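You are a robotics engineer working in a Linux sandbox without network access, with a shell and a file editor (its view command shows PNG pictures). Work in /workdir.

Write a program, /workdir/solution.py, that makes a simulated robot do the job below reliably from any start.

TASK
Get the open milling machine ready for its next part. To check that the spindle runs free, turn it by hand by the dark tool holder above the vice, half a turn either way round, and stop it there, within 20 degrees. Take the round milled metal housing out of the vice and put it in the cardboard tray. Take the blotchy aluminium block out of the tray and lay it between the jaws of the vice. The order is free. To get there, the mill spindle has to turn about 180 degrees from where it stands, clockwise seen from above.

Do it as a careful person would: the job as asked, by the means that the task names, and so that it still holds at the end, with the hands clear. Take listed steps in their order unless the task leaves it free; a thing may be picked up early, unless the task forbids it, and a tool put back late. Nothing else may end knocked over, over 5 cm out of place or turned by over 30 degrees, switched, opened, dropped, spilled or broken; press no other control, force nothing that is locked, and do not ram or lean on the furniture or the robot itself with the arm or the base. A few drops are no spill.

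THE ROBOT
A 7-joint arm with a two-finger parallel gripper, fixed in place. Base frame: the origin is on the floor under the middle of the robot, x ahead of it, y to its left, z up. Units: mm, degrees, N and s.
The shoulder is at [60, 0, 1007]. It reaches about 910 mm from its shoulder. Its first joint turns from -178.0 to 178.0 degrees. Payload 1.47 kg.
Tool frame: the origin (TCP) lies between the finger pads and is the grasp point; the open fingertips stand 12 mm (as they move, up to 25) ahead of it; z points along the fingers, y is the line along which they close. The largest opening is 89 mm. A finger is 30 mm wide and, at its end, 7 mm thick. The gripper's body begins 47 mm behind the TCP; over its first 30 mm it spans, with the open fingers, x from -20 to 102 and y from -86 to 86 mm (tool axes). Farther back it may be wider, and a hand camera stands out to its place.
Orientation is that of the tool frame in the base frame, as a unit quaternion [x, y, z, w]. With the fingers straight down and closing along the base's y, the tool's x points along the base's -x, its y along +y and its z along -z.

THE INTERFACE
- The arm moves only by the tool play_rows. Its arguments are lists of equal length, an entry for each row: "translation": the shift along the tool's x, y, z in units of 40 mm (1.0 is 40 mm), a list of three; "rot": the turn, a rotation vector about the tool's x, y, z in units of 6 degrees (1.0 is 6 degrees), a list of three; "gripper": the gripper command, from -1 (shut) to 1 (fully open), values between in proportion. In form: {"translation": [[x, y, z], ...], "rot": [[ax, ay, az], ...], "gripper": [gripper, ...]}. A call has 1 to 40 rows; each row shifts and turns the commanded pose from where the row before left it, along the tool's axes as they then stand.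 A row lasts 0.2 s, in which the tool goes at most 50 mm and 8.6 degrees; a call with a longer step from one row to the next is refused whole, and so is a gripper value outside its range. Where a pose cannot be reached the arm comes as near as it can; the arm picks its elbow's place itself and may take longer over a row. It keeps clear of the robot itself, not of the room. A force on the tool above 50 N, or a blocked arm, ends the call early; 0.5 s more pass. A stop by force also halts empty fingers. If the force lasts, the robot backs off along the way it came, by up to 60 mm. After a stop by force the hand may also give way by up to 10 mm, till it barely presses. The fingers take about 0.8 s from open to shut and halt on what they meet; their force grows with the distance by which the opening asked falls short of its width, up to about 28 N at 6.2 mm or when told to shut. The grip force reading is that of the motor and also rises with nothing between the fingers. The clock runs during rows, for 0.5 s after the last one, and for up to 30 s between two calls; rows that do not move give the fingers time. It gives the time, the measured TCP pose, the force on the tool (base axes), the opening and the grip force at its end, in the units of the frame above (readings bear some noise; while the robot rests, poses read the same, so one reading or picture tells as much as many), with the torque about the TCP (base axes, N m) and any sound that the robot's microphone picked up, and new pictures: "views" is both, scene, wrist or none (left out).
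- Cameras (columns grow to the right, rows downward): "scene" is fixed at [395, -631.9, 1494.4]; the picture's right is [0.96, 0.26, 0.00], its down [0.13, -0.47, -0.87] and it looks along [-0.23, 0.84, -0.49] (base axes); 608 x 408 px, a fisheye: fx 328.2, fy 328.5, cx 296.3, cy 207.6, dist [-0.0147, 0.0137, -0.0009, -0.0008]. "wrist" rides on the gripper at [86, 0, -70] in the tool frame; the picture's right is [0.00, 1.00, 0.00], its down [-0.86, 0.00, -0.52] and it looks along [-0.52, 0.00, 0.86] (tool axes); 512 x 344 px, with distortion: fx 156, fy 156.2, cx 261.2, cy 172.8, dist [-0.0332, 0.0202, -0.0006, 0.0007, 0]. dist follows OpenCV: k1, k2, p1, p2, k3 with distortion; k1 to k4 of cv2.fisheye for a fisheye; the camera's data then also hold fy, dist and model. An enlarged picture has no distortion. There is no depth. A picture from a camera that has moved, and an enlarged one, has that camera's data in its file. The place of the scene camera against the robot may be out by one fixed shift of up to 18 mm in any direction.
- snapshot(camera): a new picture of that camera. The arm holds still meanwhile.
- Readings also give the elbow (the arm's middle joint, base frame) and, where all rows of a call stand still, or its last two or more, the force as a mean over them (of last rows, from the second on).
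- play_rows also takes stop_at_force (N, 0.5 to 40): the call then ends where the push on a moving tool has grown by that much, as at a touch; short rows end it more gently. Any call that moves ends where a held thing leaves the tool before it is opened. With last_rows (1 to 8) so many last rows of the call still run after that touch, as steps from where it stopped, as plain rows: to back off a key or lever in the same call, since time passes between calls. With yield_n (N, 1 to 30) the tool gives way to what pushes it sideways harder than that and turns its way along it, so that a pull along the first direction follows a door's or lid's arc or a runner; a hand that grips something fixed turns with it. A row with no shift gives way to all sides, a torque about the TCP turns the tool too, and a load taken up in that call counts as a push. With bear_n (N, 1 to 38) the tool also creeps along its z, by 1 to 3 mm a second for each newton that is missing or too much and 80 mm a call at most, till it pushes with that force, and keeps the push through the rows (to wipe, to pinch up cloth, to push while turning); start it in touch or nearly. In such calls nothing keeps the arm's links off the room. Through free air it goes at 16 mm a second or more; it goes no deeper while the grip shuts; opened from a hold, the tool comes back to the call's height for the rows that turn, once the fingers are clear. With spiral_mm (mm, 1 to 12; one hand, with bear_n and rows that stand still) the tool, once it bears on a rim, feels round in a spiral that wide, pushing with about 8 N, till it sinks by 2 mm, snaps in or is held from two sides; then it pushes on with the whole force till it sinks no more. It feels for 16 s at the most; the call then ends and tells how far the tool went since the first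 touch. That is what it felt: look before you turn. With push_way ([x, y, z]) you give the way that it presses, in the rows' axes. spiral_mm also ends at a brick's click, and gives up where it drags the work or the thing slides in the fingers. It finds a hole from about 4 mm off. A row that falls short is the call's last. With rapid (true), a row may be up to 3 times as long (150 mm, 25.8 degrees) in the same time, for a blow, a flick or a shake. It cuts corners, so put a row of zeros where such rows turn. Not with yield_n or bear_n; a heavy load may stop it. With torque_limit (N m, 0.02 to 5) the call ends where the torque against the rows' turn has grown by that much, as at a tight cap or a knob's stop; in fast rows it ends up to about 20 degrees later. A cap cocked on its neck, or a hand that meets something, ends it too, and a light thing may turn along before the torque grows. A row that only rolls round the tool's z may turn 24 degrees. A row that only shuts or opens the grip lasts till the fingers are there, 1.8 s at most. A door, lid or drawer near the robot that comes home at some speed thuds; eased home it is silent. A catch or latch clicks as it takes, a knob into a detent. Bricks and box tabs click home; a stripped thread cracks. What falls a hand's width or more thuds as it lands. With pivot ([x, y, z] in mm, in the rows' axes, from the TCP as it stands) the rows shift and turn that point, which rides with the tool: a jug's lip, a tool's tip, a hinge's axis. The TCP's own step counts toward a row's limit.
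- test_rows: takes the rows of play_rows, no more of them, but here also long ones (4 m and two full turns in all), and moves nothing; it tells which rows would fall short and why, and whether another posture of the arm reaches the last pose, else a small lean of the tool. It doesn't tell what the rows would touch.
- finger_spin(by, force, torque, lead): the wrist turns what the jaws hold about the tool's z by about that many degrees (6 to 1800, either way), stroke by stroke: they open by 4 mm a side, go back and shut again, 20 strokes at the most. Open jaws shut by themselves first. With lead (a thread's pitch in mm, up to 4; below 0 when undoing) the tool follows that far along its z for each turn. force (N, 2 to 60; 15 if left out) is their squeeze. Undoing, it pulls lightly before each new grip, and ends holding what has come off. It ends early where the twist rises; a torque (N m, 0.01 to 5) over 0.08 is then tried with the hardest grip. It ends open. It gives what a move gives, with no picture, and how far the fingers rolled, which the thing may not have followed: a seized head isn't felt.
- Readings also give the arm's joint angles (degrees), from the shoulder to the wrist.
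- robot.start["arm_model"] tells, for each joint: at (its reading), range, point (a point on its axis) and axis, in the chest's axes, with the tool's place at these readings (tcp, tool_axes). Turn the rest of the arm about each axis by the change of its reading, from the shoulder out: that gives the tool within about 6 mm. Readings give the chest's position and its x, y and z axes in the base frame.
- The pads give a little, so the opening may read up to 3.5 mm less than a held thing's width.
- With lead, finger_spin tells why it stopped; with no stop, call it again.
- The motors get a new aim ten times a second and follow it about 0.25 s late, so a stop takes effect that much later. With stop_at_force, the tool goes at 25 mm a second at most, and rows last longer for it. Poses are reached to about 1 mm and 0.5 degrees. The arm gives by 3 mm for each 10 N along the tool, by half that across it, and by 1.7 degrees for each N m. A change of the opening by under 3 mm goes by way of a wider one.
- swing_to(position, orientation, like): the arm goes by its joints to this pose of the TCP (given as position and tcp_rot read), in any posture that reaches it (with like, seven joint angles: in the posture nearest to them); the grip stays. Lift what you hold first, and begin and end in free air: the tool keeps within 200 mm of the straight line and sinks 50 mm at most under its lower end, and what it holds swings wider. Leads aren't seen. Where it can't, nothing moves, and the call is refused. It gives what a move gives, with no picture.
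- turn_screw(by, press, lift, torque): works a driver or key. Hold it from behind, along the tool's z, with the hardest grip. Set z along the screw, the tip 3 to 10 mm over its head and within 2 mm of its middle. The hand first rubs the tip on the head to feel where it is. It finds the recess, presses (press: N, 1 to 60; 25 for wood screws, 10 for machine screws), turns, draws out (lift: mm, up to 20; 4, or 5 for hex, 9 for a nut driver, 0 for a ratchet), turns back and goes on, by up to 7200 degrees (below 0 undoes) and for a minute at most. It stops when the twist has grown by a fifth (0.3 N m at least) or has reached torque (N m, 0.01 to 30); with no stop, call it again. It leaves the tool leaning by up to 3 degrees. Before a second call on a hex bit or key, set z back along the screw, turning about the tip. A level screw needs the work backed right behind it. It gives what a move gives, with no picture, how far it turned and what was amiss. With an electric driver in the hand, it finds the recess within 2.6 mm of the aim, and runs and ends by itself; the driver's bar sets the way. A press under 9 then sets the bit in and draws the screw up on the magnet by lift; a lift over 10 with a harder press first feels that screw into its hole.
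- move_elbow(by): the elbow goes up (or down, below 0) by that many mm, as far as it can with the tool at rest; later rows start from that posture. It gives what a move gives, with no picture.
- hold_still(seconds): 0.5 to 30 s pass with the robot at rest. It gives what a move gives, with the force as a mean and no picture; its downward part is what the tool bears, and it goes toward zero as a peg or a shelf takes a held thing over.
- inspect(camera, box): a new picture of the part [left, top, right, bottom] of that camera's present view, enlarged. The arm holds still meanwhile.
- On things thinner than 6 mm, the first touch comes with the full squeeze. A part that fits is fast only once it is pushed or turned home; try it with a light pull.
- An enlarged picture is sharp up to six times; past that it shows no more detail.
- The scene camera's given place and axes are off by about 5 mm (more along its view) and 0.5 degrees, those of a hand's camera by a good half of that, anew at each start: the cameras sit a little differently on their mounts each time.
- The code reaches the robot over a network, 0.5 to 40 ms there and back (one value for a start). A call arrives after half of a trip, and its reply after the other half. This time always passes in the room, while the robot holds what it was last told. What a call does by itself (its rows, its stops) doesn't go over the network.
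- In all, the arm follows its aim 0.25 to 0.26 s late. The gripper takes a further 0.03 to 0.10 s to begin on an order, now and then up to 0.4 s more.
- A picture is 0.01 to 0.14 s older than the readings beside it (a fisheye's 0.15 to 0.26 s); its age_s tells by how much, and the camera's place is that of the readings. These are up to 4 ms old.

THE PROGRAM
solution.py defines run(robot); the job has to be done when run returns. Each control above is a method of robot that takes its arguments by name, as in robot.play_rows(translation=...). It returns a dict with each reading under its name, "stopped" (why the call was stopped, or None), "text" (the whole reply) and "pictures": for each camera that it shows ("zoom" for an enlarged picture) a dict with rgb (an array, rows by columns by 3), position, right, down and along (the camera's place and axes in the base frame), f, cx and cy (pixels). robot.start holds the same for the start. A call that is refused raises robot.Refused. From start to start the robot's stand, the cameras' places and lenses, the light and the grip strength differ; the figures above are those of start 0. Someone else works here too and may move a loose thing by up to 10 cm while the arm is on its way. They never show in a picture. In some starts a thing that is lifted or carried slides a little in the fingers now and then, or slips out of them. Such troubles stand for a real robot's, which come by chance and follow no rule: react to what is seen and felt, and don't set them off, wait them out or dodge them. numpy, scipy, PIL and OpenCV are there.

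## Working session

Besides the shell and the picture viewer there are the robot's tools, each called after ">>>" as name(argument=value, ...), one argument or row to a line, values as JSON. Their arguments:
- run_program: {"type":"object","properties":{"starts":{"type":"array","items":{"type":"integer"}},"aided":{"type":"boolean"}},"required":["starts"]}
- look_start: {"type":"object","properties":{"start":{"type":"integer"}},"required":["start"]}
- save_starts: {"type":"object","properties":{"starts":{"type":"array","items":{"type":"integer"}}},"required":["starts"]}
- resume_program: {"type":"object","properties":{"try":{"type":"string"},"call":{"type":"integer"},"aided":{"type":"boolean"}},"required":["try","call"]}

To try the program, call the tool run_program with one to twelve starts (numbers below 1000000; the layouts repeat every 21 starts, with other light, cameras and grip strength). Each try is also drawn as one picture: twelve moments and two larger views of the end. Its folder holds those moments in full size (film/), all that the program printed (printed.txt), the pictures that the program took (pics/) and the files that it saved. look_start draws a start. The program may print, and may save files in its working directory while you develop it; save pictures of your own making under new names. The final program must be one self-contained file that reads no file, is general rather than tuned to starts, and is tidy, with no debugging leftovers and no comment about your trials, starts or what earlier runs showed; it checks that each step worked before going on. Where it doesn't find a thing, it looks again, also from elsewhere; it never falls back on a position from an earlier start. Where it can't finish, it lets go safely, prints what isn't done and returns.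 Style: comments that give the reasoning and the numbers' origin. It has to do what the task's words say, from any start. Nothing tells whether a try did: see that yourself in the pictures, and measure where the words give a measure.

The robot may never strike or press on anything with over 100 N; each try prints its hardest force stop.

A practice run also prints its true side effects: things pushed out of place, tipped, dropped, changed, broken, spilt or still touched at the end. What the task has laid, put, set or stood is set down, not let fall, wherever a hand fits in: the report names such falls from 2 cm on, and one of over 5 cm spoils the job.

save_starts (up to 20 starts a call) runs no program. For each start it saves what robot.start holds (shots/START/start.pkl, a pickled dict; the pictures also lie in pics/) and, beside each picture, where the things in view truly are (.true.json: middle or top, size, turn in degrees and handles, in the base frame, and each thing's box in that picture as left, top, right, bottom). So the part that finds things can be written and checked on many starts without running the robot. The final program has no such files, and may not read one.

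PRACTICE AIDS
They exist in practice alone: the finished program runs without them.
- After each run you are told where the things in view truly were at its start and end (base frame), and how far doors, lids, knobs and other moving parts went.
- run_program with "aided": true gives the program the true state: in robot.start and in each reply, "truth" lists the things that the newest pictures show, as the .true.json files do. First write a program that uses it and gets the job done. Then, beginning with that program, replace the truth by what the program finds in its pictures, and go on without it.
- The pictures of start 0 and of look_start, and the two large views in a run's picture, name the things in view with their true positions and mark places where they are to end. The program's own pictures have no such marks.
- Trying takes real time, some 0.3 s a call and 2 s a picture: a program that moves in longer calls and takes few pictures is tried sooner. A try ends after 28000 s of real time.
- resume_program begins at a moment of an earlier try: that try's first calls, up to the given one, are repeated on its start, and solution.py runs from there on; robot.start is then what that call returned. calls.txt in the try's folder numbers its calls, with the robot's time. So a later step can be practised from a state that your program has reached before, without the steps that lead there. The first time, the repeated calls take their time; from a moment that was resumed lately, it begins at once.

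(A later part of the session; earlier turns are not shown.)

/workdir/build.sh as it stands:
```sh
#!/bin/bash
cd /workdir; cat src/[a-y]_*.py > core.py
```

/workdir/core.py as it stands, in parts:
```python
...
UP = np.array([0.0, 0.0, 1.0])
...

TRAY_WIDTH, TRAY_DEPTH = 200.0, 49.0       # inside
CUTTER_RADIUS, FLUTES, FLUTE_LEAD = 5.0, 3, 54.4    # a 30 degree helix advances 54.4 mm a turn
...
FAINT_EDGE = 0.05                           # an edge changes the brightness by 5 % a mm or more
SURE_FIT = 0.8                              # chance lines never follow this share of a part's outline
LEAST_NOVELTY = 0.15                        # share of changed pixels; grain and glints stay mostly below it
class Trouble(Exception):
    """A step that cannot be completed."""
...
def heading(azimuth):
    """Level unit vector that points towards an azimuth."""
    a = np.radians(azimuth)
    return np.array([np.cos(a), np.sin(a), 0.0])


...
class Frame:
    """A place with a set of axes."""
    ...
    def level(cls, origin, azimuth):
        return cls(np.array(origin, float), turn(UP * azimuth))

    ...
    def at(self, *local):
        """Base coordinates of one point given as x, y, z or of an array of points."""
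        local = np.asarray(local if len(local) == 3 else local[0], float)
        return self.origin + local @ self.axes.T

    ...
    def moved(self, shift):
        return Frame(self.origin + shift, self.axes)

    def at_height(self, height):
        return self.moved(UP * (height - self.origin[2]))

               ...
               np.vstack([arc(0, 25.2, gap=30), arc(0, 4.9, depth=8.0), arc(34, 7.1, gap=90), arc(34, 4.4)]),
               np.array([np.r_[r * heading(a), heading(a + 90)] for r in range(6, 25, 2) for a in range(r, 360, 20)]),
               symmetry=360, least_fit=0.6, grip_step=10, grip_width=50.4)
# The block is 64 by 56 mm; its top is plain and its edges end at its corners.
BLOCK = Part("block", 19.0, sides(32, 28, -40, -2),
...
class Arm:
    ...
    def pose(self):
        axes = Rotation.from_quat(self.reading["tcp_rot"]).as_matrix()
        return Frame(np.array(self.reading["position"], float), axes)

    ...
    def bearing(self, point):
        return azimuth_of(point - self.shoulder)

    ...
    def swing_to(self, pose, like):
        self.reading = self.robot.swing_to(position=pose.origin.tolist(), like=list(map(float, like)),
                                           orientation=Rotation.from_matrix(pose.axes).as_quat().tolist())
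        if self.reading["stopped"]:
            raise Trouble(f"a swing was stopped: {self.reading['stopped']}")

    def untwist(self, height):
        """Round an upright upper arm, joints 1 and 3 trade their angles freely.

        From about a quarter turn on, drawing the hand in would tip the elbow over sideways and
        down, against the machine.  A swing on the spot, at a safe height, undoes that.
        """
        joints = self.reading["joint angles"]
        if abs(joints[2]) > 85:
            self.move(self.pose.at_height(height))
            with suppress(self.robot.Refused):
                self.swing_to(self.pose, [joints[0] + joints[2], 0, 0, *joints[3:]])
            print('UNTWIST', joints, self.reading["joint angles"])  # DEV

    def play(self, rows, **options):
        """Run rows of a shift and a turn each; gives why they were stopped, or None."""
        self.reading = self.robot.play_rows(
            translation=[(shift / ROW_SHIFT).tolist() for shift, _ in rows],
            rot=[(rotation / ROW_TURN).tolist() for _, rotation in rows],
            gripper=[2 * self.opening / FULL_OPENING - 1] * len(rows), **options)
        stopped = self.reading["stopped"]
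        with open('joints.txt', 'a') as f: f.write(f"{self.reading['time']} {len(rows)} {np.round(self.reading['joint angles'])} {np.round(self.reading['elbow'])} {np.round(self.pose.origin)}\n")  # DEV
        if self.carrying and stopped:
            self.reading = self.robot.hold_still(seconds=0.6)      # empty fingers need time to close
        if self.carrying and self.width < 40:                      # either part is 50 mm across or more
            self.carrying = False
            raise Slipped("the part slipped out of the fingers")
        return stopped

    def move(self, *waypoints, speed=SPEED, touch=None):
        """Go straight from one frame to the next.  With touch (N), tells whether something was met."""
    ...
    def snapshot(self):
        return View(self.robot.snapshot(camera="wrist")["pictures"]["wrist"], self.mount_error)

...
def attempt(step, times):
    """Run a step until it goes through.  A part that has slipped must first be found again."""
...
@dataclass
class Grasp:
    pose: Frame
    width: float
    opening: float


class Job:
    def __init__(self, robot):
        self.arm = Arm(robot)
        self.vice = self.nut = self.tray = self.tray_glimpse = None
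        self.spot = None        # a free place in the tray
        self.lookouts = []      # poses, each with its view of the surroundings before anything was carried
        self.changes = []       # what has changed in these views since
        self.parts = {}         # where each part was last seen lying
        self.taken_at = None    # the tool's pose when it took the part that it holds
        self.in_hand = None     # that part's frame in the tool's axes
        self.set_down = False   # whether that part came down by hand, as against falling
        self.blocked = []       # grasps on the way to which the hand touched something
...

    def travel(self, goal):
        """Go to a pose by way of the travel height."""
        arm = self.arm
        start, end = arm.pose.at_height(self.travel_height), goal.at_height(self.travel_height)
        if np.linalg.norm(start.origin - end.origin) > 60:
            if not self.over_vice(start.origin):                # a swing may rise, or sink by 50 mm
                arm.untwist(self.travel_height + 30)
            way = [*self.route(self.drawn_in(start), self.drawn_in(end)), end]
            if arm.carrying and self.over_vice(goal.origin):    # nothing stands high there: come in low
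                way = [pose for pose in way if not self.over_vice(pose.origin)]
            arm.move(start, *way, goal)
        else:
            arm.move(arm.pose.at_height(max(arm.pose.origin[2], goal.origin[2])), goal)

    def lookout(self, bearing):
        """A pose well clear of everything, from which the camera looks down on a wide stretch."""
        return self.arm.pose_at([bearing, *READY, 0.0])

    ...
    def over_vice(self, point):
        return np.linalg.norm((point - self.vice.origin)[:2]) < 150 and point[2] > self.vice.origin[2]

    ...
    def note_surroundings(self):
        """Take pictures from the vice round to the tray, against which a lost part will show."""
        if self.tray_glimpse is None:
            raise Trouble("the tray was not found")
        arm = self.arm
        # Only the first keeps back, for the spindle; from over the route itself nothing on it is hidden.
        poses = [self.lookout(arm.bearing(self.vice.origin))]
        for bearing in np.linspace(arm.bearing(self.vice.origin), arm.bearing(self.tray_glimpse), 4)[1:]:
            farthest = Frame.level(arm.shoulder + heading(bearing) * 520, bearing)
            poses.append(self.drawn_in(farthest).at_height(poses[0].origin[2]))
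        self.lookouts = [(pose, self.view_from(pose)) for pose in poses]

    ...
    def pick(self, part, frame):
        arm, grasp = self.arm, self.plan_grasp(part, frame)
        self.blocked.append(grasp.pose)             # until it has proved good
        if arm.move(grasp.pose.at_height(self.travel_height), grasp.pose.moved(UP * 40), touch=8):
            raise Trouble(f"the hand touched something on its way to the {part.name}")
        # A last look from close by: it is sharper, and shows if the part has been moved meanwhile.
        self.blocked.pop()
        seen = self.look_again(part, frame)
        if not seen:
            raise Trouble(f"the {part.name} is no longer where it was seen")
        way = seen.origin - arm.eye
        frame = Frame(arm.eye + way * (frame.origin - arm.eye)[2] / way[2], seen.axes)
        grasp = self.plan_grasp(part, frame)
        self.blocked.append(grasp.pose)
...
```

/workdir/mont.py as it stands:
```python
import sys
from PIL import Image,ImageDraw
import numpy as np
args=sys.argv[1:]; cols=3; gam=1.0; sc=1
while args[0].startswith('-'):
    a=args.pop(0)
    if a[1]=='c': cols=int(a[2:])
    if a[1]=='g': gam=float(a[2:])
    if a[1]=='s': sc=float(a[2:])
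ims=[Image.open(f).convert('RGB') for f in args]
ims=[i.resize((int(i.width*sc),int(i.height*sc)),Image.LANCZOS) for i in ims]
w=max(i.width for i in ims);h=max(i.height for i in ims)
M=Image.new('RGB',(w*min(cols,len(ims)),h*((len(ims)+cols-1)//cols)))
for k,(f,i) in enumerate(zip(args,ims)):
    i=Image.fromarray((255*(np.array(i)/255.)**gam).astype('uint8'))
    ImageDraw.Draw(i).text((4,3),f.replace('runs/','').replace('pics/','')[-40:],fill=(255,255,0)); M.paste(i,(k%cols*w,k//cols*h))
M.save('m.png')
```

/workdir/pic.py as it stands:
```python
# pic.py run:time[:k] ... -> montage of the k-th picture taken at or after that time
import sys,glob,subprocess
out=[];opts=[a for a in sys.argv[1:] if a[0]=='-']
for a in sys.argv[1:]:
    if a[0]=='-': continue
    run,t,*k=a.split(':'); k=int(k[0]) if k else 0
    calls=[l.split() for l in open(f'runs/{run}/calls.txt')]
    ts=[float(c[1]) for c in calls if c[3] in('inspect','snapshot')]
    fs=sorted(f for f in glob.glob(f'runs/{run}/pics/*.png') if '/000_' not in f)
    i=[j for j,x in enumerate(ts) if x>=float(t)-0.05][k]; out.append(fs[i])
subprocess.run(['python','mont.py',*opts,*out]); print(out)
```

```bash
cd /workdir && for s in 127 128 129; do echo == $s; tail -14 runs/041_start$s/joints.txt | cut -c1-120 | sed -n '1,4p;9,14p'; done; for s in 131 132 134 135 139; do echo == $s; tail -12 runs/044_start$s/joints.txt | cut -c1-120 | sed -n '1,4p;12p'; done
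```

```text
== 127
170.7 3 [-20.  22. -53. 120.  64.  32. -74.] [ 178.  -87. 1265.] [ 269. -542.  889.]
171.6 2 [-18.  19. -56. 120.  58.  33. -70.] [ 167.  -79. 1274.] [ 269. -541.  913.]
178.1 30 [ 44.  -6. -12. 134.  15.  22. -26.] [  79.    7. 1303.] [507. 289. 986.]
179.4 1 [ 44.  -5. -11. 135.  17.  18. -27.] [  87.   13. 1303.] [504. 292. 966.]
187.2 3 [ 43.  -8. -10. 131.  12.  26. -22.] [  75.    0. 1306.] [ 506.  293. 1013.]
188.4 3 [ 36. -16.  -3. 138.  -2.  28.   2.] [  32.  -20. 1301.] [ 469.  270. 1015.]
189.1 1 [ 36. -16.  -3. 138.  -1.  29.   1.] [  34.  -17. 1304.] [ 470.  268. 1014.]
190.3 2 [ 35. -32.  -2. 150.  -2.  31.   1.] [ -24.  -67. 1284.] [ 409.  229. 1011.]
191.7 3 [ 36. -32.  -2. 150.  -2.  32.   1.] [ -24.  -67. 1284.] [ 409.  229. 1012.]
193.2 5 [ 36. -45.  -2. 140.  -2.  55.   2.] [ -75. -100. 1252.] [ 369.  201. 1123.]
== 128
241.6 1 [  32.  -23. -107.  134.  -21.   14.  -18.] [ -24. -112. 1273.] [ 233. -508.  890.]
243.2 3 [  31.  -24. -107.  134.  -20.   14.  -18.] [ -26. -112. 1268.] [ 234. -509.  890.]
244.1 2 [ 24. -23. -99. 133. -19.  18. -19.] [ -33.  -97. 1270.] [ 232. -508.  913.]
250.8 31 [ 53.  -9. -14. 137.   5.  20. -11.] [  72.   -4. 1304.] [466. 328. 990.]
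258.0 3 [ 52. -11. -14. 134.   3.  24. -10.] [  67.  -10. 1305.] [ 468.  328. 1014.]
258.9 2 [ 47. -18.  -8. 140.  -6.  29.   4.] [  38.  -39. 1302.] [ 436.  301. 1014.]
259.6 1 [ 47. -18.  -8. 139.  -5.  29.   3.] [  36.  -37. 1300.] [ 436.  301. 1014.]
260.8 2 [ 45. -34.  -6. 151.  -6.  32.   5.] [ -18.  -88. 1282.] [ 380.  257. 1014.]
262.2 3 [ 45. -34.  -6. 151.  -6.  33.   5.] [ -18.  -88. 1279.] [ 380.  258. 1014.]
263.6 4 [ 46. -45.  -5. 140.  -6.  55.   5.] [ -54. -124. 1254.] [ 347.  230. 1122.]
== 129
248.1 3 [  9. -15. -86. 143.   7.  13. -42.] [  -6.  -63. 1288.] [ 200. -471.  889.]
249.0 2 [ -3. -16. -74. 142.   4.  17. -39.] [ -11.  -46. 1293.] [ 200. -471.  914.]
255.8 31 [ 31. -10.  13. 137.   8.  19.  -7.] [  56.   11. 1304.] [434. 360. 988.]
257.2 1 [ 30.  -7.  14. 138.   6.  16.  -6.] [  67.   20. 1303.] [434. 364. 966.]
264.1 3 [ 30. -11.  14. 134.   7.  24.  -6.] [  47.    6. 1304.] [ 433.  363. 1014.]
265.2 2 [ 31. -19.  13. 140.   8.  29.  -6.] [  17.  -14. 1298.] [ 403.  335. 1014.]
265.9 1 [ 31. -19.  13. 140.   8.  29.  -6.] [  13.  -16. 1302.] [ 402.  334. 1014.]
267.3 2 [ 33. -34.  11. 151.  11.  33.  -8.] [ -48.  -60. 1277.] [ 352.  286. 1014.]
268.7 3 [ 33. -34.  11. 151.  11.  33.  -8.] [ -47.  -59. 1279.] [ 352.  286. 1014.]
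270.1 4 [ 33. -45.   8. 140.   9.  55.  -8.] [ -89.  -88. 1248.] [ 324.  257. 1123.]
== 131
177.6 31 [-41. -30.  73. 131.  61.  37. -50.] [  -9.  125. 1269.] [471. 326. 985.]
179.6 1 [-42. -29.  77. 133.  63.  34. -52.] [  -2.  125. 1266.] [468. 328. 968.]
181.4 14 [-43. -28.  79. 133.  63.  32. -52.] [   3.  124. 1270.] [468. 328. 958.]
183.8 3 [-43. -28.  79. 133.  63.  32. -53.] [   5.  126. 1272.] [468. 328. 958.]
192.8 5 [ -5. -53.  27. 138.  36.  65. -29.] [-144.   41. 1220.] [ 346.  229. 1122.]
== 132
184.4 31 [-20. -19.  63. 134.  40.  26. -30.] [   6.   69. 1293.] [434. 364. 990.]
186.7 1 [-22. -16.  67. 136.  37.  21. -28.] [  24.   66. 1293.] [434. 365. 968.]
188.5 14 [-24. -14.  70. 137.  36.  19. -28.] [  32.   66. 1298.] [435. 364. 957.]
191.2 3 [-24. -14.  70. 137.  36.  19. -27.] [  29.   68. 1298.] [434. 364. 957.]
200.2 4 [  1. -53.  27. 138.  35.  65. -28.] [-146.   20. 1221.] [ 322.  255. 1122.]
== 134
180.0 29 [ -8. -12.  46. 135.  30.  24. -30.] [  38.   41. 1304.] [468. 326. 991.]
181.4 1 [ -9.  -9.  48. 137.  28.  18. -28.] [  53.   40. 1300.] [469. 328. 966.]
183.1 14 [ -9.  -7.  49. 137.  27.  16. -28.] [  60.   39. 1301.] [469. 329. 958.]
185.6 3 [ -9.  -7.  48. 138.  28.  16. -28.] [  64.   37. 1302.] [469. 329. 957.]
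194.4 4 [  1. -51.  24. 139.  31.  62. -26.] [-139.   20. 1226.] [ 346.  228. 1123.]
== 135
228.8 29 [ 23. -10.  21. 137.  10.  19.  -8.] [  53.   17. 1303.] [435. 363. 988.]
230.9 1 [ 23.  -7.  21. 138.  10.  16.  -9.] [  61.   24. 1305.] [434. 363. 968.]
232.0 14 [ 23.  -7.  21. 138.  10.  16.  -9.] [  61.   24. 1305.] [435. 362. 968.]
234.4 3 [ 23.  -7.  21. 138.  10.  16.  -9.] [  61.   24. 1305.] [435. 362. 968.]
243.1 4 [ 27. -46.  11. 140.  14.  56. -11.] [-104.  -70. 1247.] [ 325.  255. 1123.]
== 139
176.7 30 [-41. -30.  73. 131.  59.  37. -49.] [  -9.  124. 1273.] [470. 327. 987.]
178.7 1 [-41. -29.  76. 133.  61.  34. -50.] [  -4.  122. 1270.] [466. 328. 968.]
180.5 14 [-43. -26.  78. 133.  61.  32. -52.] [   7.  117. 1274.] [469. 325. 957.]
183.1 3 [-43. -26.  78. 133.  61.  32. -52.] [   5.  120. 1274.] [468. 325. 958.]
192.0 4 [ -5. -53.  27. 138.  35.  65. -29.] [-144.   40. 1220.] [ 346.  228. 1124.]
```

```bash
cd /workdir && python - <<'E'
p='src/e_arm.py'; s=open(p).read()
old=s[s.index('    def untwist(self, height):'):s.index('    def play(self')]
new='''    def untwist(self):
        """Round an upright upper arm, joints 1 and 3 trade their angles freely.

        From about a quarter turn on, drawing the hand in could tip the elbow over sideways and
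        down, against the machine.  A swing on the spot takes the twist back to half of that.
        """
        joints = self.reading["joint angles"]
        if abs(joints[2]) > 85:
            twist = np.copysign(45, joints[2])
            with suppress(self.robot.Refused):
                self.swing_to(self.pose, [joints[0] + joints[2] - twist, 0, twist, *joints[3:]])
            print('UNTWIST', self.reading["time"], joints, self.reading["joint angles"])  # DEV

'''
s=s.replace(old,new); open(p,'w').write(s)
p='src/f_job.py'; s=open(p).read()
s=s.replace('''            if not self.over_vice(start.origin):                # a swing may rise, or sink by 50 mm
                arm.untwist(self.travel_height + 30)
''','''            self.mind_elbow()
''')
s=s.replace('''    def travel(self, goal):
''','''    def mind_elbow(self):
        """A swing lifts the hand on its way: none is made with a part in it, or under the cutter."""
        if not self.arm.carrying and not self.over_vice(self.arm.pose.origin):
            self.arm.untwist()

    def travel(self, goal):
''')
old=s[s.index('        if arm.move(grasp.pose.at_height(self.travel_height), grasp.pose.moved(UP * 40), touch=8):'):s.index('        # A last look from close by')]
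new='''        for pose in (grasp.pose.at_height(self.travel_height), grasp.pose.moved(UP * 40)):
            self.mind_elbow()
            if arm.move(pose, touch=8):
                raise Trouble(f"the hand touched something on its way to the {part.name}")
'''
s=s.replace(old,new); open(p,'w').write(s)
E
./build.sh; (cat core.py | grep -v 'joints.txt'; cat <<'E'

def run(robot):
    robot.start["pictures"] = robot.snapshot(camera="wrist")["pictures"]
    job = Job(robot); arm = job.arm
    job.vice = Frame.level((501.8,290.1,928.9),44.9); job.tray_glimpse = job.vice.at(-751,-453,-61)
    try:
        job.travel(job.lookout(arm.bearing(job.vice.origin)))
    except Trouble as t:
        print(t)
    r = arm.reading
    print(r["time"], r["position"], r["joint angles"], r["elbow"])
E
) > solution.py
```

```text
(no output)
```

>>> resume_program(
  try="037_start1",
  call=91,
)

```text
start 1: the program ran to its end; ended at 148 s after 3 calls; force stops 0; side effects: part was dropped, not set down; milled metal housing was let fall 11 cm into its place; picture: runs/045_start1/film.png
truly, at the start (base frame, mm): mill spindle middle [502.0, 290.0, 1273.0], turned to 0.0 degrees (shut 0.0, open 360.0); milled metal housing middle [497.0, 285.0, 944.0], turned -135.0 degrees; cardboard tray middle [289.0, -561.0, 886.0], turned -136.0 degrees; tarnished aluminium block middle [268.0, -540.0, 873.0], turned -135.0 degrees; machine vice top [502.0, 290.0, 930.0], turned -135.0 degrees; spindle head middle [595.0, 383.0, 1506.0], slid to 0.0 (shut 0.0, open 250.0)
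truly, at the end (base frame, mm): mill spindle middle [502.0, 290.0, 1273.0], turned to 0.0 degrees (shut 0.0, open 360.0); milled metal housing middle [476.0, -411.0, 881.0], turned -28.0 degrees; cardboard tray middle [289.0, -561.0, 886.0], turned -136.0 degrees; tarnished aluminium block middle [268.0, -540.0, 873.0], turned -135.0 degrees; machine vice top [502.0, 290.0, 930.0], turned -135.0 degrees; vice jaw middle [541.0, 329.0, 935.0], slid to 0.0 (shut 0.0, open 19.0); cycle start button middle [18.0, 371.0, 1290.0], slid to -0.0 (shut 0.0, open 4.0)
truly, parts that move: mill spindle turns from 0 (shut) to 360 (open) degrees: 0 at the start, 0 to 0 on the way, 0 at the end; spindle head slides from 0 (shut) to 250 (open) mm: 0 at the start, 0 to 0 on the way, 0 at the end; console run button slides from 0 (shut) to 2 (open) mm: -0 at the start, -0 to -0 on the way, -0 at the end; vice jaw slides from 0 (shut) to 19 (open) mm: 0 at the start, 0 to 0 on the way, 0 at the end; vice valve turns from 0 (shut) to 90 (open) degrees: 0 at the start, 0 to 0 on the way, 0 at the end; cycle start button slides from 0 (shut) to 4 (open) mm: -0 at the start, -0 to -0 on the way, -0 at the end
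UNTWIST 142.3 [40.4, -8.1, -102.3, 117.6, 7.5, 33.4, -29.7] [-30.6, 2.5, -33.9, 116.7, 23.5, 35.9, -40.5]
148.3 [362.4, 201.4, 1124.1] [11.8, -47.7, 14.5, 139.6, 18.1, 58.0, -14.6] [-120.2, -23.1, 1241.5]
```

>>> resume_program(
  try="038_start1",
  call=85,
)

```text
start 1: the program ran to its end; ended at 138 s after 3 calls; force stops 0; side effects: none; picture: runs/046_start1/film.png
truly, at the start (base frame, mm): mill spindle middle [502.0, 290.0, 1273.0], turned to 0.0 degrees (shut 0.0, open 360.0); milled metal housing middle [497.0, 285.0, 944.0], turned -135.0 degrees; cardboard tray middle [289.0, -561.0, 886.0], turned -136.0 degrees; tarnished aluminium block middle [268.0, -540.0, 873.0], turned -135.0 degrees; machine vice top [502.0, 290.0, 930.0], turned -135.0 degrees; spindle head middle [595.0, 383.0, 1506.0], slid to 0.0 (shut 0.0, open 250.0)
truly, at the end (base frame, mm): mill spindle middle [502.0, 290.0, 1273.0], turned to 0.0 degrees (shut 0.0, open 360.0); milled metal housing middle [452.0, -491.0, 868.0], turned 150.0 degrees; cardboard tray middle [289.0, -561.0, 886.0], turned -136.0 degrees; tarnished aluminium block middle [268.0, -540.0, 873.0], turned -135.0 degrees; machine vice top [502.0, 290.0, 930.0], turned -135.0 degrees; vice jaw middle [541.0, 329.0, 935.0], slid to 0.0 (shut 0.0, open 19.0); cycle start button middle [18.0, 371.0, 1290.0], slid to -0.0 (shut 0.0, open 4.0)
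truly, parts that move: mill spindle turns from 0 (shut) to 360 (open) degrees: 0 at the start, 0 to 0 on the way, 0 at the end; spindle head slides from 0 (shut) to 250 (open) mm: 0 at the start, 0 to 0 on the way, 0 at the end; console run button slides from 0 (shut) to 2 (open) mm: -0 at the start, -0 to -0 on the way, -0 at the end; vice jaw slides from 0 (shut) to 19 (open) mm: 0 at the start, 0 to 0 on the way, 0 at the end; vice valve turns from 0 (shut) to 90 (open) degrees: 0 at the start, 0 to 0 on the way, 0 at the end; cycle start button slides from 0 (shut) to 4 (open) mm: -0 at the start, -0 to -0 on the way, -0 at the end
UNTWIST 131.2 [70.3, -29.7, -111.6, 90.8, -18.9, 74.3, -61.3] [-32.7, 16.8, -28.3, 90.7, 18.4, 74.3, -85.7]
137.5 [367.9, 201.7, 1121.7] [8.2, -47.4, 17.0, 139.4, 20.3, 57.8, -16.5] [-125.2, -11.5, 1239.6]
```

```bash
cd /workdir && cat > src/g_run.py <<'E'


def run(robot):
    job = Job(robot)
    to_do = ["finding the vice", "turning the spindle", "putting the housing in the tray",
             "laying the block in the vice", "drawing the hand back"]
    bearings, spindle, housing, block, hand = to_do

    def carry_out(name, step):
        try:
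            step()
        except (Trouble, robot.Refused) as trouble:
            print(f"Gave up {name}: {trouble}")
            return False
        to_do.remove(name)
        return True

    if carry_out(bearings, lambda: attempt(job.find_bearings, 3)):
        carry_out(spindle, lambda: attempt(job.turn_spindle, 3))
        if carry_out(housing, job.unload):      # the block only goes into an empty vice
            carry_out(block, job.load)
        carry_out(hand, job.withdraw)
    print("Not done: " + "; ".join(to_do) if to_do else "The machine is ready.")
E
python - <<'E'
def sub(p,a,b):
    s=open(p).read(); assert s.count(a)==1,(p,a,s.count(a)); open(p,'w').write(s.replace(a,b))
sub('src/a_head.py',"# chance lines never follow this share of a part's outline","# chance lines seldom follow this share of a part's outline")
sub('src/a_head.py',"TRAY_WIDTH, TRAY_DEPTH = 200.0, 49.0       # inside","TRAY_WIDTH, TRAY_DEPTH = 200.0, 49.0        # inside")
sub('src/c_parts.py',"""               np.array([np.r_[r * heading(a), heading(a + 90)] for r in range(6, 25, 2) for a in range(r, 360, 20)]),
""","""               np.array([np.r_[r * heading(a), heading(a + 90)]
                         for r in range(6, 25, 2) for a in range(r, 360, 20)]),
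""")
sub('src/f_job.py',"""        # Only the first keeps back, for the spindle; from over the route itself nothing on it is hidden.
""","""        # Only the first keeps back, for the spindle; from over the route itself nothing on it is hidden.
        # Beyond 520 mm the upper arm would have to tip forward.
""")
sub('src/f_job.py','''class Grasp:
    pose: Frame
    width: float
    opening: float
''','''class Grasp:
    pose: Frame             # of the tool
    width: float            # of the part between the fingers
    opening: float          # of the fingers on their way down
''')
sub('src/f_job.py','''class Job:
    def __init__''','''class Job:
    """The steps of the job, with what has been learnt about the room so far."""

    def __init__''')
E
cat > mkfinal.sh <<'E'
#!/bin/bash
cd /workdir; ./build.sh; grep -v '# DEV$' core.py > solution.py
E
chmod +x mkfinal.sh; ./mkfinal.sh; python -m pyflakes solution.py 2>&1 | head; python - <<'E'
import ast,re
s=open('/workdir/solution.py').read(); t=ast.parse(s)
print(len(s.splitlines()),'lines; longest',max(map(len,s.splitlines())))
names=set()
for n in ast.walk(t):
    if isinstance(n,(ast.FunctionDef,ast.ClassDef)): names.add(n.name)
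    elif isinstance(n,ast.Name) and isinstance(n.ctx,ast.Store): names.add(n.id)
    elif isinstance(n,ast.alias): names.add(n.asname or n.name)
    elif isinstance(n,ast.Attribute) and isinstance(n.ctx,ast.Store): names.add(n.attr)
    elif isinstance(n,ast.arg): names.add(n.arg)
print('used once:',[n for n in names if len(re.findall(r'\b'+n+r'\b',s))<2])
E
grep -nE "print\(|open\(|DEV|truth|pickle" solution.py; grep -niE "#.*\b(trial|tried|run [0-9]|start [0-9]|earlier|practice|debug)" solution.py; awk 'length>116{print FILENAME": "FNR": "length}' solution.py
```

```text
python3.13: No module named pyflakes
1350 lines; longest 115
used once: []
767:            print(f"Trying again: {trouble}")
1305:                print(f"Trying again: {trouble}")
1340:            print(f"Gave up {name}: {trouble}")
1350:    print("Not done: " + "; ".join(to_do) if to_do else "The machine is ready.")
```

>>> run_program(
  starts=[140,141,142,143,144,146,147,148,149,150,229,250],
)

```text
start 140: the program ran to its end; ended at 191 s after 133 calls; force stops 0; side effects: none; picture: runs/047_start140/film.png
truly, at the start (base frame, mm): mill spindle middle [467.0, 325.0, 1273.0], turned to 0.0 degrees (shut 0.0, open 360.0); milled metal housing middle [462.0, 320.0, 944.0], turned -135.0 degrees; cardboard tray middle [253.0, -526.0, 886.0], turned -136.0 degrees; tarnished aluminium block middle [233.0, -505.0, 873.0], turned -135.0 degrees; machine vice top [467.0, 325.0, 930.0], turned -135.0 degrees; screen console middle [327.0, -201.0, 902.0], turned -135.0 degrees; console run button middle [311.0, -325.0, 940.0], slid to -0.0 (shut 0.0, open 2.0); braided console lead middle [178.0, -187.0, 845.0]
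truly, at the end (base frame, mm): mill spindle middle [467.0, 325.0, 1272.0], turned to 179.0 degrees (shut 0.0, open 360.0); milled metal housing middle [311.0, -583.0, 871.0], turned 146.0 degrees; cardboard tray middle [254.0, -526.0, 886.0], turned -136.0 degrees; tarnished aluminium block middle [467.0, 327.0, 940.0], turned -45.0 degrees; machine vice top [467.0, 325.0, 930.0], turned -135.0 degrees; vice jaw middle [505.0, 364.0, 935.0], slid to 0.0 (shut 0.0, open 19.0); cycle start button middle [-18.0, 407.0, 1290.0], slid to -0.0 (shut 0.0, open 4.0)
truly, parts that move: mill spindle turns from 0 (shut) to 360 (open) degrees: 0 at the start, -0.5 to 179 on the way, 179 at the end; console run button slides from 0 (shut) to 2 (open) mm: -0 at the start, -0 to -0 on the way, -0 at the end; vice jaw slides from 0 (shut) to 19 (open) mm: 0 at the start, 0 to 0 on the way, 0 at the end; cycle start button slides from 0 (shut) to 4 (open) mm: -0 at the start, -0 to -0 on the way, -0 at the end; spindle head slides from 0 (shut) to 250 (open) mm: 0 at the start, 0 to 0.9 on the way, 0.9 at the end
The machine is ready.

start 141: the program ran to its end; ended at 194 s after 133 calls; force stops 0; side effects: none; picture: runs/047_start141/film.png
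truly, at the start (base frame, mm): mill spindle middle [467.0, 325.0, 1273.0], turned to 0.0 degrees (shut 0.0, open 360.0); milled metal housing middle [462.0, 320.0, 944.0], turned -135.0 degrees; cardboard tray middle [254.0, -526.0, 886.0], turned -136.0 degrees; tarnished aluminium block middle [233.0, -505.0, 873.0], turned -135.0 degrees; machine vice top [467.0, 325.0, 930.0], turned -135.0 degrees
truly, at the end (base frame, mm): mill spindle middle [467.0, 325.0, 1271.0], turned to 182.1 degrees (shut 0.0, open 360.0); milled metal housing middle [310.0, -585.0, 871.0], turned 144.0 degrees; cardboard tray middle [254.0, -526.0, 886.0], turned -136.0 degrees; tarnished aluminium block middle [467.0, 325.0, 940.0], turned -45.0 degrees; machine vice top [467.0, 325.0, 930.0], turned -135.0 degrees; vice jaw middle [505.0, 364.0, 935.0], slid to 0.0 (shut 0.0, open 19.0)
truly, parts that move: mill spindle turns from 0 (shut) to 360 (open) degrees: 0 at the start, 0 to 182.1 on the way, 182.1 at the end; console run button slides from 0 (shut) to 2 (open) mm: -0 at the start, -0 to -0 on the way, -0 at the end; vice jaw slides from 0 (shut) to 19 (open) mm: 0 at the start, 0 to 0 on the way, 0 at the end; spindle head slides from 0 (shut) to 250 (open) mm: 0 at the start, 0 to 1.3 on the way, 1.3 at the end
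The machine is ready.

start 142: the program ran to its end; ended at 191 s after 133 calls; force stops 0; side effects: none; picture: runs/047_start142/film.png
truly, at the start (base frame, mm): mill spindle middle [467.0, 325.0, 1273.0], turned to 0.0 degrees (shut 0.0, open 360.0); milled metal housing middle [462.0, 320.0, 944.0], turned -135.0 degrees; cardboard tray middle [254.0, -526.0, 886.0], turned -136.0 degrees; tarnished aluminium block middle [233.0, -505.0, 873.0], turned -135.0 degrees; machine vice top [467.0, 325.0, 930.0], turned -135.0 degrees
truly, at the end (base frame, mm): mill spindle middle [467.0, 325.0, 1272.0], turned to 181.0 degrees (shut 0.0, open 360.0); milled metal housing middle [313.0, -583.0, 871.0], turned 144.0 degrees; cardboard tray middle [254.0, -526.0, 886.0], turned -136.0 degrees; tarnished aluminium block middle [468.0, 327.0, 940.0], turned -45.0 degrees; machine vice top [467.0, 325.0, 930.0], turned -135.0 degrees; vice jaw middle [505.0, 364.0, 935.0], slid to 0.0 (shut 0.0, open 19.0); cycle start button middle [-18.0, 407.0, 1290.0], slid to -0.0 (shut 0.0, open 4.0)
truly, parts that move: mill spindle turns from 0 (shut) to 360 (open) degrees: 0 at the start, 0 to 181 on the way, 181 at the end; console run button slides from 0 (shut) to 2 (open) mm: -0 at the start, -0 to -0 on the way, -0 at the end; vice jaw slides from 0 (shut) to 19 (open) mm: 0 at the start, 0 to 0 on the way, 0 at the end; vice valve turns from 0 (shut) to 90 (open) degrees: 0 at the start, 0 to 0 on the way, 0 at the end; cycle start button slides from 0 (shut) to 4 (open) mm: -0 at the start, -0 to -0 on the way, -0 at the end; spindle head slides from 0 (shut) to 250 (open) mm: 0 at the start, 0 to 1.1 on the way, 1.1 at the end
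The machine is ready.

start 143: the program ran to its end; ended at 233 s after 154 calls; force stops 0; side effects: none; picture: runs/047_start143/film.png
truly, at the start (base frame, mm): mill spindle middle [467.0, 325.0, 1273.0], turned to 0.0 degrees (shut 0.0, open 360.0); milled metal housing middle [462.0, 320.0, 944.0], turned -135.0 degrees; cardboard tray middle [254.0, -526.0, 886.0], turned -136.0 degrees; tarnished aluminium block middle [233.0, -505.0, 873.0], turned -135.0 degrees; machine vice top [467.0, 325.0, 930.0], turned -135.0 degrees
truly, at the end (base frame, mm): milled metal housing middle [310.0, -588.0, 871.0], turned 145.0 degrees; cardboard tray middle [254.0, -526.0, 886.0], turned -136.0 degrees; tarnished aluminium block middle [467.0, 326.0, 940.0], turned -45.0 degrees; machine vice top [467.0, 325.0, 930.0], turned -135.0 degrees; vice jaw middle [505.0, 364.0, 935.0], slid to 0.0 (shut 0.0, open 19.0)
truly, parts that move: mill spindle turns from 0 (shut) to 360 (open) degrees: 0 at the start, 0 to 179.7 on the way, 179.7 at the end; console run button slides from 0 (shut) to 2 (open) mm: -0 at the start, -0 to -0 on the way, -0 at the end; vice jaw slides from 0 (shut) to 19 (open) mm: 0 at the start, 0 to 0 on the way, 0 at the end; spindle head slides from 0 (shut) to 250 (open) mm: 0 at the start, 0 to 1 on the way, 1 at the end
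Trying again: the part slipped out of the fingers
The machine is ready.

start 144: the program ran to its end; ended at 280 s after 179 calls; force stops 0; side effects: none; picture: runs/047_start144/film.png
truly, at the start (base frame, mm): mill spindle middle [467.0, 325.0, 1273.0], turned to 0.0 degrees (shut 0.0, open 360.0); milled metal housing middle [462.0, 320.0, 944.0], turned -135.0 degrees; cardboard tray middle [253.0, -526.0, 886.0], turned -136.0 degrees; tarnished aluminium block middle [233.0, -505.0, 873.0], turned -135.0 degrees; machine vice top [467.0, 325.0, 930.0], turned -135.0 degrees; screen console middle [327.0, -201.0, 902.0], turned -135.0 degrees; console run button middle [311.0, -325.0, 940.0], slid to -0.0 (shut 0.0, open 2.0); braided console lead middle [178.0, -187.0, 845.0]
truly, at the end (base frame, mm): mill spindle middle [467.0, 325.0, 1272.0], turned to 178.8 degrees (shut 0.0, open 360.0); milled metal housing middle [150.0, -426.0, 871.0], turned 164.0 degrees; cardboard tray middle [254.0, -526.0, 886.0], turned -136.0 degrees; tarnished aluminium block middle [466.0, 324.0, 940.0], turned -45.0 degrees; machine vice top [467.0, 325.0, 930.0], turned -135.0 degrees; vice jaw middle [505.0, 364.0, 935.0], slid to 0.0 (shut 0.0, open 19.0); vice valve middle [-21.0, 403.0, 1070.0], turned to 0.0 degrees (shut 0.0, open 90.0); cycle start button middle [-18.0, 407.0, 1290.0], slid to -0.0 (shut 0.0, open 4.0)
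truly, parts that move: mill spindle turns from 0 (shut) to 360 (open) degrees: 0 at the start, 0 to 178.8 on the way, 178.8 at the end; console run button slides from 0 (shut) to 2 (open) mm: -0 at the start, -0 to -0 on the way, -0 at the end; vice jaw slides from 0 (shut) to 19 (open) mm: 0 at the start, 0 to 0 on the way, 0 at the end; spindle head slides from 0 (shut) to 250 (open) mm: 0 at the start, 0 to 0.9 on the way, 0.9 at the end; vice valve turns from 0 (shut) to 90 (open) degrees: 0 at the start, 0 to 0 on the way, 0 at the end; cycle start button slides from 0 (shut) to 4 (open) mm: -0 at the start, -0 to -0 on the way, -0 at the end
Trying again: the part slipped out of the fingers
Trying again: the part slipped out of the fingers
The machine is ready.

start 146: the program ran to its end; ended at 192 s after 133 calls; force stops 0; side effects: none; picture: runs/047_start146/film.png
truly, at the start (base frame, mm): mill spindle middle [467.0, 325.0, 1273.0], turned to 0.0 degrees (shut 0.0, open 360.0); milled metal housing middle [462.0, 320.0, 944.0], turned -135.0 degrees; cardboard tray middle [253.0, -526.0, 886.0], turned -136.0 degrees; tarnished aluminium block middle [233.0, -505.0, 873.0], turned -135.0 degrees; machine vice top [467.0, 325.0, 930.0], turned -135.0 degrees; screen console middle [327.0, -201.0, 902.0], turned -135.0 degrees; console run button middle [311.0, -325.0, 940.0], slid to -0.0 (shut 0.0, open 2.0); braided console lead middle [178.0, -187.0, 845.0]
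truly, at the end (base frame, mm): mill spindle middle [467.0, 325.0, 1272.0], turned to 178.4 degrees (shut 0.0, open 360.0); milled metal housing middle [312.0, -586.0, 871.0], turned 146.0 degrees; cardboard tray middle [254.0, -526.0, 886.0], turned -136.0 degrees; tarnished aluminium block middle [466.0, 327.0, 940.0], turned -45.0 degrees; machine vice top [467.0, 325.0, 930.0], turned -135.0 degrees; vice jaw middle [505.0, 364.0, 935.0], slid to 0.0 (shut 0.0, open 19.0); cycle start button middle [-18.0, 407.0, 1290.0], slid to -0.0 (shut 0.0, open 4.0)
truly, parts that move: mill spindle turns from 0 (shut) to 360 (open) degrees: 0 at the start, 0 to 178.4 on the way, 178.4 at the end; console run button slides from 0 (shut) to 2 (open) mm: -0 at the start, -0 to -0 on the way, -0 at the end; vice jaw slides from 0 (shut) to 19 (open) mm: 0 at the start, 0 to 0 on the way, 0 at the end; spindle head slides from 0 (shut) to 250 (open) mm: 0 at the start, 0 to 0.8 on the way, 0.8 at the end; cycle start button slides from 0 (shut) to 4 (open) mm: -0 at the start, -0 to -0 on the way, -0 at the end
The machine is ready.

start 147: the program ran to its end; ended at 194 s after 133 calls; force stops 0; side effects: none; picture: runs/047_start147/film.png
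truly, at the start (base frame, mm): mill spindle middle [431.0, 361.0, 1273.0], turned to 0.0 degrees (shut 0.0, open 360.0); milled metal housing middle [426.0, 355.0, 944.0], turned -135.0 degrees; cardboard tray middle [218.0, -491.0, 886.0], turned -136.0 degrees; tarnished aluminium block middle [197.0, -469.0, 873.0], turned -135.0 degrees; machine vice top [431.0, 361.0, 930.0], turned -135.0 degrees; screen console middle [292.0, -166.0, 902.0], turned -135.0 degrees; console run button middle [276.0, -290.0, 940.0], slid to -0.0 (shut 0.0, open 2.0)
truly, at the end (base frame, mm): mill spindle middle [431.0, 361.0, 1272.0], turned to 177.9 degrees (shut 0.0, open 360.0); milled metal housing middle [278.0, -548.0, 871.0], turned 135.0 degrees; cardboard tray middle [218.0, -491.0, 886.0], turned -136.0 degrees; tarnished aluminium block middle [431.0, 358.0, 940.0], turned -48.0 degrees; machine vice top [431.0, 361.0, 930.0], turned -135.0 degrees; vice jaw middle [470.0, 399.0, 935.0], slid to 0.0 (shut 0.0, open 19.0)
truly, parts that move: mill spindle turns from 0 (shut) to 360 (open) degrees: 0 at the start, -0.1 to 177.9 on the way, 177.9 at the end; console run button slides from 0 (shut) to 2 (open) mm: -0 at the start, -0 to -0 on the way, -0 at the end; vice jaw slides from 0 (shut) to 19 (open) mm: 0 at the start, 0 to 0 on the way, 0 at the end; spindle head slides from 0 (shut) to 250 (open) mm: 0 at the start, 0 to 0.9 on the way, 0.9 at the end; cycle start button slides from 0 (shut) to 4 (open) mm: -0 at the start, -0 to -0 on the way, -0 at the end
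The machine is ready.

start 148: the program ran to its end; ended at 196 s after 134 calls; force stops 0; side effects: none; picture: runs/047_start148/film.png
truly, at the start (base frame, mm): mill spindle middle [502.0, 290.0, 1273.0], turned to 0.0 degrees (shut 0.0, open 360.0); milled metal housing middle [497.0, 285.0, 944.0], turned -135.0 degrees; cardboard tray middle [289.0, -561.0, 886.0], turned -136.0 degrees; tarnished aluminium block middle [268.0, -540.0, 873.0], turned -135.0 degrees; machine vice top [502.0, 290.0, 930.0], turned -135.0 degrees; screen console middle [362.0, -237.0, 902.0], turned -135.0 degrees; console run button middle [346.0, -361.0, 940.0], slid to -0.0 (shut 0.0, open 2.0); braided console lead middle [213.0, -222.0, 845.0]
truly, at the end (base frame, mm): mill spindle middle [502.0, 290.0, 1272.0], turned to 180.0 degrees (shut 0.0, open 360.0); milled metal housing middle [348.0, -620.0, 871.0], turned 143.0 degrees; cardboard tray middle [289.0, -561.0, 886.0], turned -136.0 degrees; tarnished aluminium block middle [502.0, 289.0, 940.0], turned -45.0 degrees; machine vice top [502.0, 290.0, 930.0], turned -135.0 degrees; vice jaw middle [541.0, 329.0, 935.0], slid to 0.0 (shut 0.0, open 19.0); vice valve middle [14.0, 368.0, 1070.0], turned to 0.0 degrees (shut 0.0, open 90.0); cycle start button middle [18.0, 371.0, 1290.0], slid to -0.0 (shut 0.0, open 4.0)
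truly, parts that move: mill spindle turns from 0 (shut) to 360 (open) degrees: 0 at the start, 0 to 180 on the way, 180 at the end; console run button slides from 0 (shut) to 2 (open) mm: -0 at the start, -0 to -0 on the way, -0 at the end; vice jaw slides from 0 (shut) to 19 (open) mm: 0 at the start, 0 to 0 on the way, 0 at the end; vice valve turns from 0 (shut) to 90 (open) degrees: 0 at the start, 0 to 0 on the way, 0 at the end; cycle start button slides from 0 (shut) to 4 (open) mm: -0 at the start, -0 to -0 on the way, -0 at the end; spindle head slides from 0 (shut) to 250 (open) mm: 0 at the start, 0 to 0.9 on the way, 0.9 at the end
The machine is ready.

start 149: the program ran to its end; ended at 221 s after 154 calls; force stops 0; side effects: none; picture: runs/047_start149/film.png
truly, at the start (base frame, mm): mill spindle middle [467.0, 325.0, 1273.0], turned to 0.0 degrees (shut 0.0, open 360.0); milled metal housing middle [462.0, 320.0, 944.0], turned -135.0 degrees; cardboard tray middle [253.0, -526.0, 886.0], turned -136.0 degrees; tarnished aluminium block middle [233.0, -505.0, 873.0], turned -135.0 degrees; machine vice top [467.0, 325.0, 930.0], turned -135.0 degrees; screen console middle [327.0, -201.0, 902.0], turned -135.0 degrees; console run button middle [311.0, -325.0, 940.0], slid to -0.0 (shut 0.0, open 2.0); braided console lead middle [178.0, -187.0, 845.0]
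truly, at the end (base frame, mm): mill spindle middle [467.0, 325.0, 1272.0], turned to 179.0 degrees (shut 0.0, open 360.0); milled metal housing middle [311.0, -585.0, 871.0], turned 144.0 degrees; cardboard tray middle [254.0, -526.0, 886.0], turned -136.0 degrees; tarnished aluminium block middle [468.0, 325.0, 940.0], turned -45.0 degrees; machine vice top [467.0, 325.0, 930.0], turned -135.0 degrees; vice jaw middle [505.0, 364.0, 935.0], slid to 0.0 (shut 0.0, open 19.0); cycle start button middle [-18.0, 407.0, 1290.0], slid to -0.0 (shut 0.0, open 4.0)
truly, parts that move: mill spindle turns from 0 (shut) to 360 (open) degrees: 0 at the start, 0 to 179 on the way, 179 at the end; console run button slides from 0 (shut) to 2 (open) mm: -0 at the start, -0 to -0 on the way, -0 at the end; vice jaw slides from 0 (shut) to 19 (open) mm: 0 at the start, 0 to 0 on the way, 0 at the end; vice valve turns from 0 (shut) to 90 (open) degrees: 0 at the start, 0 to 0 on the way, 0 at the end; cycle start button slides from 0 (shut) to 4 (open) mm: -0 at the start, -0 to -0 on the way, -0 at the end; spindle head slides from 0 (shut) to 250 (open) mm: 0 at the start, 0 to 0.9 on the way, 0.9 at the end
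Trying again: the part slipped out of the fingers
The machine is ready.

start 150: the program ran to its end; ended at 192 s after 134 calls; force stops 0; side effects: none; picture: runs/047_start150/film.png
truly, at the start (base frame, mm): mill spindle middle [431.0, 361.0, 1273.0], turned to 0.0 degrees (shut 0.0, open 360.0); milled metal housing middle [426.0, 355.0, 944.0], turned -135.0 degrees; cardboard tray middle [218.0, -491.0, 886.0], turned -136.0 degrees; tarnished aluminium block middle [197.0, -469.0, 873.0], turned -135.0 degrees; machine vice top [431.0, 361.0, 930.0], turned -135.0 degrees; screen console middle [292.0, -166.0, 902.0], turned -135.0 degrees; console run button middle [276.0, -290.0, 940.0], slid to -0.0 (shut 0.0, open 2.0)
truly, at the end (base frame, mm): mill spindle middle [431.0, 361.0, 1272.0], turned to 179.7 degrees (shut 0.0, open 360.0); milled metal housing middle [279.0, -550.0, 871.0], turned 135.0 degrees; cardboard tray middle [218.0, -491.0, 886.0], turned -136.0 degrees; tarnished aluminium block middle [433.0, 360.0, 940.0], turned -45.0 degrees; machine vice top [431.0, 361.0, 930.0], turned -135.0 degrees; vice jaw middle [470.0, 399.0, 935.0], slid to 0.0 (shut 0.0, open 19.0)
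truly, parts that move: mill spindle turns from 0 (shut) to 360 (open) degrees: 0 at the start, 0 to 179.7 on the way, 179.7 at the end; console run button slides from 0 (shut) to 2 (open) mm: -0 at the start, -0 to -0 on the way, -0 at the end; vice jaw slides from 0 (shut) to 19 (open) mm: 0 at the start, 0 to 0 on the way, 0 at the end; spindle head slides from 0 (shut) to 250 (open) mm: 0 at the start, 0 to 0.9 on the way, 0.9 at the end
The machine is ready.

start 229: the program ran to its end; ended at 257 s after 201 calls; force stops 0; side effects: milled metal housing was let fall 4 cm into its place; picture: runs/047_start229/film.png
truly, at the start (base frame, mm): mill spindle middle [250.0, 610.0, 1273.0], turned to 0.0 degrees (shut 0.0, open 360.0); milled metal housing middle [250.0, 603.0, 944.0], turned -90.0 degrees; cardboard tray middle [701.0, -143.0, 886.0], turned -91.0 degrees; tarnished aluminium block middle [671.0, -143.0, 873.0], turned -90.0 degrees; machine vice top [250.0, 610.0, 930.0], turned -90.0 degrees
truly, at the end (base frame, mm): mill spindle middle [250.0, 610.0, 1271.0], turned to 181.4 degrees (shut 0.0, open 360.0); milled metal housing middle [243.0, 607.0, 951.0], turned -75.0 degrees; cardboard tray middle [701.0, -143.0, 886.0], turned -91.0 degrees; tarnished aluminium block middle [671.0, -143.0, 873.0], turned -90.0 degrees; machine vice top [250.0, 610.0, 930.0], turned -90.0 degrees; vice valve middle [-150.0, 320.0, 1070.0], turned to 0.0 degrees (shut 0.0, open 90.0); vice jaw middle [250.0, 665.0, 935.0], slid to 0.0 (shut 0.0, open 19.0); program dial middle [-260.0, 319.0, 1165.0], turned to 0.0 degrees (shut 0.0, open 90.0); work light switch middle [-260.0, 318.0, 1060.0], turned to 0.0 degrees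 (shut 0.0, open 90.0); coolant reservoir lid middle [-150.0, 287.0, 826.0], turned to -0.0 degrees (shut 0.0, open 92.0)
truly, parts that move: mill spindle turns from 0 (shut) to 360 (open) degrees: 0 at the start, 0 to 181.4 on the way, 181.4 at the end; console run button slides from 0 (shut) to 2 (open) mm: -0 at the start, -0 to -0 on the way, -0 at the end; vice valve turns from 0 (shut) to 90 (open) degrees: 0 at the start, 0 to 0 on the way, 0 at the end; vice jaw slides from 0 (shut) to 19 (open) mm: 0 at the start, 0 to 0 on the way, 0 at the end; program dial turns from 0 (shut) to 90 (open) degrees: 0 at the start, 0 to 0 on the way, 0 at the end; work light switch turns from 0 (shut) to 90 (open) degrees: 0 at the start, 0 to 0 on the way, 0 at the end; coolant reservoir lid turns from 0 (shut) to 92 (open) degrees: -0 at the start, -0 to -0 on the way, -0 at the end; spindle head slides from 0 (shut) to 250 (open) mm: 0 at the start, 0 to 1.2 on the way, 1.2 at the end
Trying again: the part slipped out of the fingers
Gave up putting the housing in the tray: the housing was not found
Not done: putting the housing in the tray; laying the block in the vice

start 250: the program ran to its end; ended at 225 s after 203 calls; force stops 0; side effects: milled metal housing was let fall 2 cm into its place; picture: runs/047_start250/film.png
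truly, at the start (base frame, mm): mill spindle middle [250.0, 610.0, 1273.0], turned to 0.0 degrees (shut 0.0, open 360.0); milled metal housing middle [250.0, 603.0, 944.0], turned -90.0 degrees; cardboard tray middle [701.0, -143.0, 886.0], turned -91.0 degrees; tarnished aluminium block middle [671.0, -142.0, 873.0], turned -90.0 degrees; machine vice top [250.0, 610.0, 930.0], turned -90.0 degrees; braided console lead middle [408.0, 44.0, 845.0]; console run button middle [600.0, 40.0, 940.0], slid to -0.0 (shut 0.0, open 2.0); screen console middle [524.0, 139.0, 902.0], turned -90.0 degrees
truly, at the end (base frame, mm): mill spindle middle [250.0, 610.0, 1272.0], turned to 180.3 degrees (shut 0.0, open 360.0); milled metal housing middle [275.0, 607.0, 951.0], turned -101.0 degrees; cardboard tray middle [701.0, -143.0, 886.0], turned -91.0 degrees; tarnished aluminium block middle [671.0, -142.0, 873.0], turned -90.0 degrees; machine vice top [250.0, 610.0, 930.0], turned -90.0 degrees; vice valve middle [-150.0, 320.0, 1070.0], turned to 0.0 degrees (shut 0.0, open 90.0); vice jaw middle [250.0, 665.0, 935.0], slid to 0.0 (shut 0.0, open 19.0); program dial middle [-260.0, 319.0, 1165.0], turned to 0.0 degrees (shut 0.0, open 90.0); coolant reservoir lid middle [-150.0, 287.0, 826.0], turned to -0.0 degrees (shut 0.0, open 92.0)
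truly, parts that move: mill spindle turns from 0 (shut) to 360 (open) degrees: 0 at the start, 0 to 180.3 on the way, 180.3 at the end; console run button slides from 0 (shut) to 2 (open) mm: -0 at the start, -0 to -0 on the way, -0 at the end; vice valve turns from 0 (shut) to 90 (open) degrees: 0 at the start, 0 to 0 on the way, 0 at the end; vice jaw slides from 0 (shut) to 19 (open) mm: 0 at the start, 0 to 0 on the way, 0 at the end; work light switch turns from 0 (shut) to 90 (open) degrees: 0 at the start, 0 to 0 on the way, 0 at the end; coolant reservoir lid turns from 0 (shut) to 92 (open) degrees: -0 at the start, -0 to -0 on the way, -0 at the end; spindle head slides from 0 (shut) to 250 (open) mm: 0 at the start, 0 to 0.9 on the way, 0.9 at the end; program dial turns from 0 (shut) to 90 (open) degrees: 0 at the start, 0 to 0 on the way, 0 at the end
Trying again: the part slipped out of the fingers
Gave up putting the housing in the tray: the housing was not found
Not done: putting the housing in the tray; laying the block in the vice
```

```bash
cd /workdir && for s in 229 250; do echo == $s; awk '$2>100' runs/047_start$s/calls.txt | head -42 | awk '{printf "%s:%s:%s ", $1,$2,substr($4,1,4)}'; echo; done
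```

```text
== 229
71:100.7:play 72:100.7:snap 73:102.0:play 74:102.0:snap 75:108.5:play 76:109.2:play 77:109.2:insp 78:111.3:play 79:111.3:insp 80:116.7:play 81:117.7:play 82:117.8:insp 83:120.2:play 84:122.4:play 85:123.2:play 86:124.7:play 87:125.7:play 88:127.6:play 89:128.8:hold 90:130.7:play 91:131.8:play 92:134.8:play 93:135.6:swin 94:136.5:play 95:137.3:play 96:137.3:snap 97:140.9:play 98:141.7:play 99:141.7:snap 100:145.8:play 101:146.6:play 102:146.6:snap 103:150.0:play 104:150.8:play 105:150.8:snap 106:157.5:play 107:158.3:play 108:158.3:insp 109:158.7:insp 110:162.0:insp 111:162.2:insp 112:162.5:insp 
== 250
85:101.1:play 86:101.1:snap 87:103.5:play 88:103.5:snap 89:110.0:play 90:110.7:play 91:110.7:insp 92:112.0:play 93:112.0:insp 94:117.3:play 95:118.2:play 96:118.2:insp 97:120.6:play 98:122.9:play 99:123.6:play 100:125.1:play 101:126.0:play 102:127.8:play 103:128.9:hold 104:130.8:play 105:131.9:play 106:134.8:play 107:135.5:swin 108:138.5:play 109:139.2:play 110:139.2:insp 111:139.5:insp 112:140.8:insp 113:141.0:insp 114:141.2:insp 115:141.4:insp 116:141.6:insp 117:141.8:insp 118:142.0:insp 119:142.2:insp 120:143.5:play 121:143.5:insp 122:146.4:play 123:147.1:play 124:147.1:snap 125:150.6:play 126:151.3:play 
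```

```bash
cd /workdir && python pic.py -s0.8 -g0.8 047_start229:117.8 047_start229:158.3 047_start229:158.7 047_start250:118.2 047_start250:139.2 047_start250:143.5
```

```text
['runs/047_start229/pics/100_zoom.png', 'runs/047_start229/pics/131_zoom.png', 'runs/047_start229/pics/132_zoom.png', 'runs/047_start250/pics/115_zoom.png', 'runs/047_start250/pics/132_zoom.png', 'runs/047_start250/pics/143_zoom.png']
```

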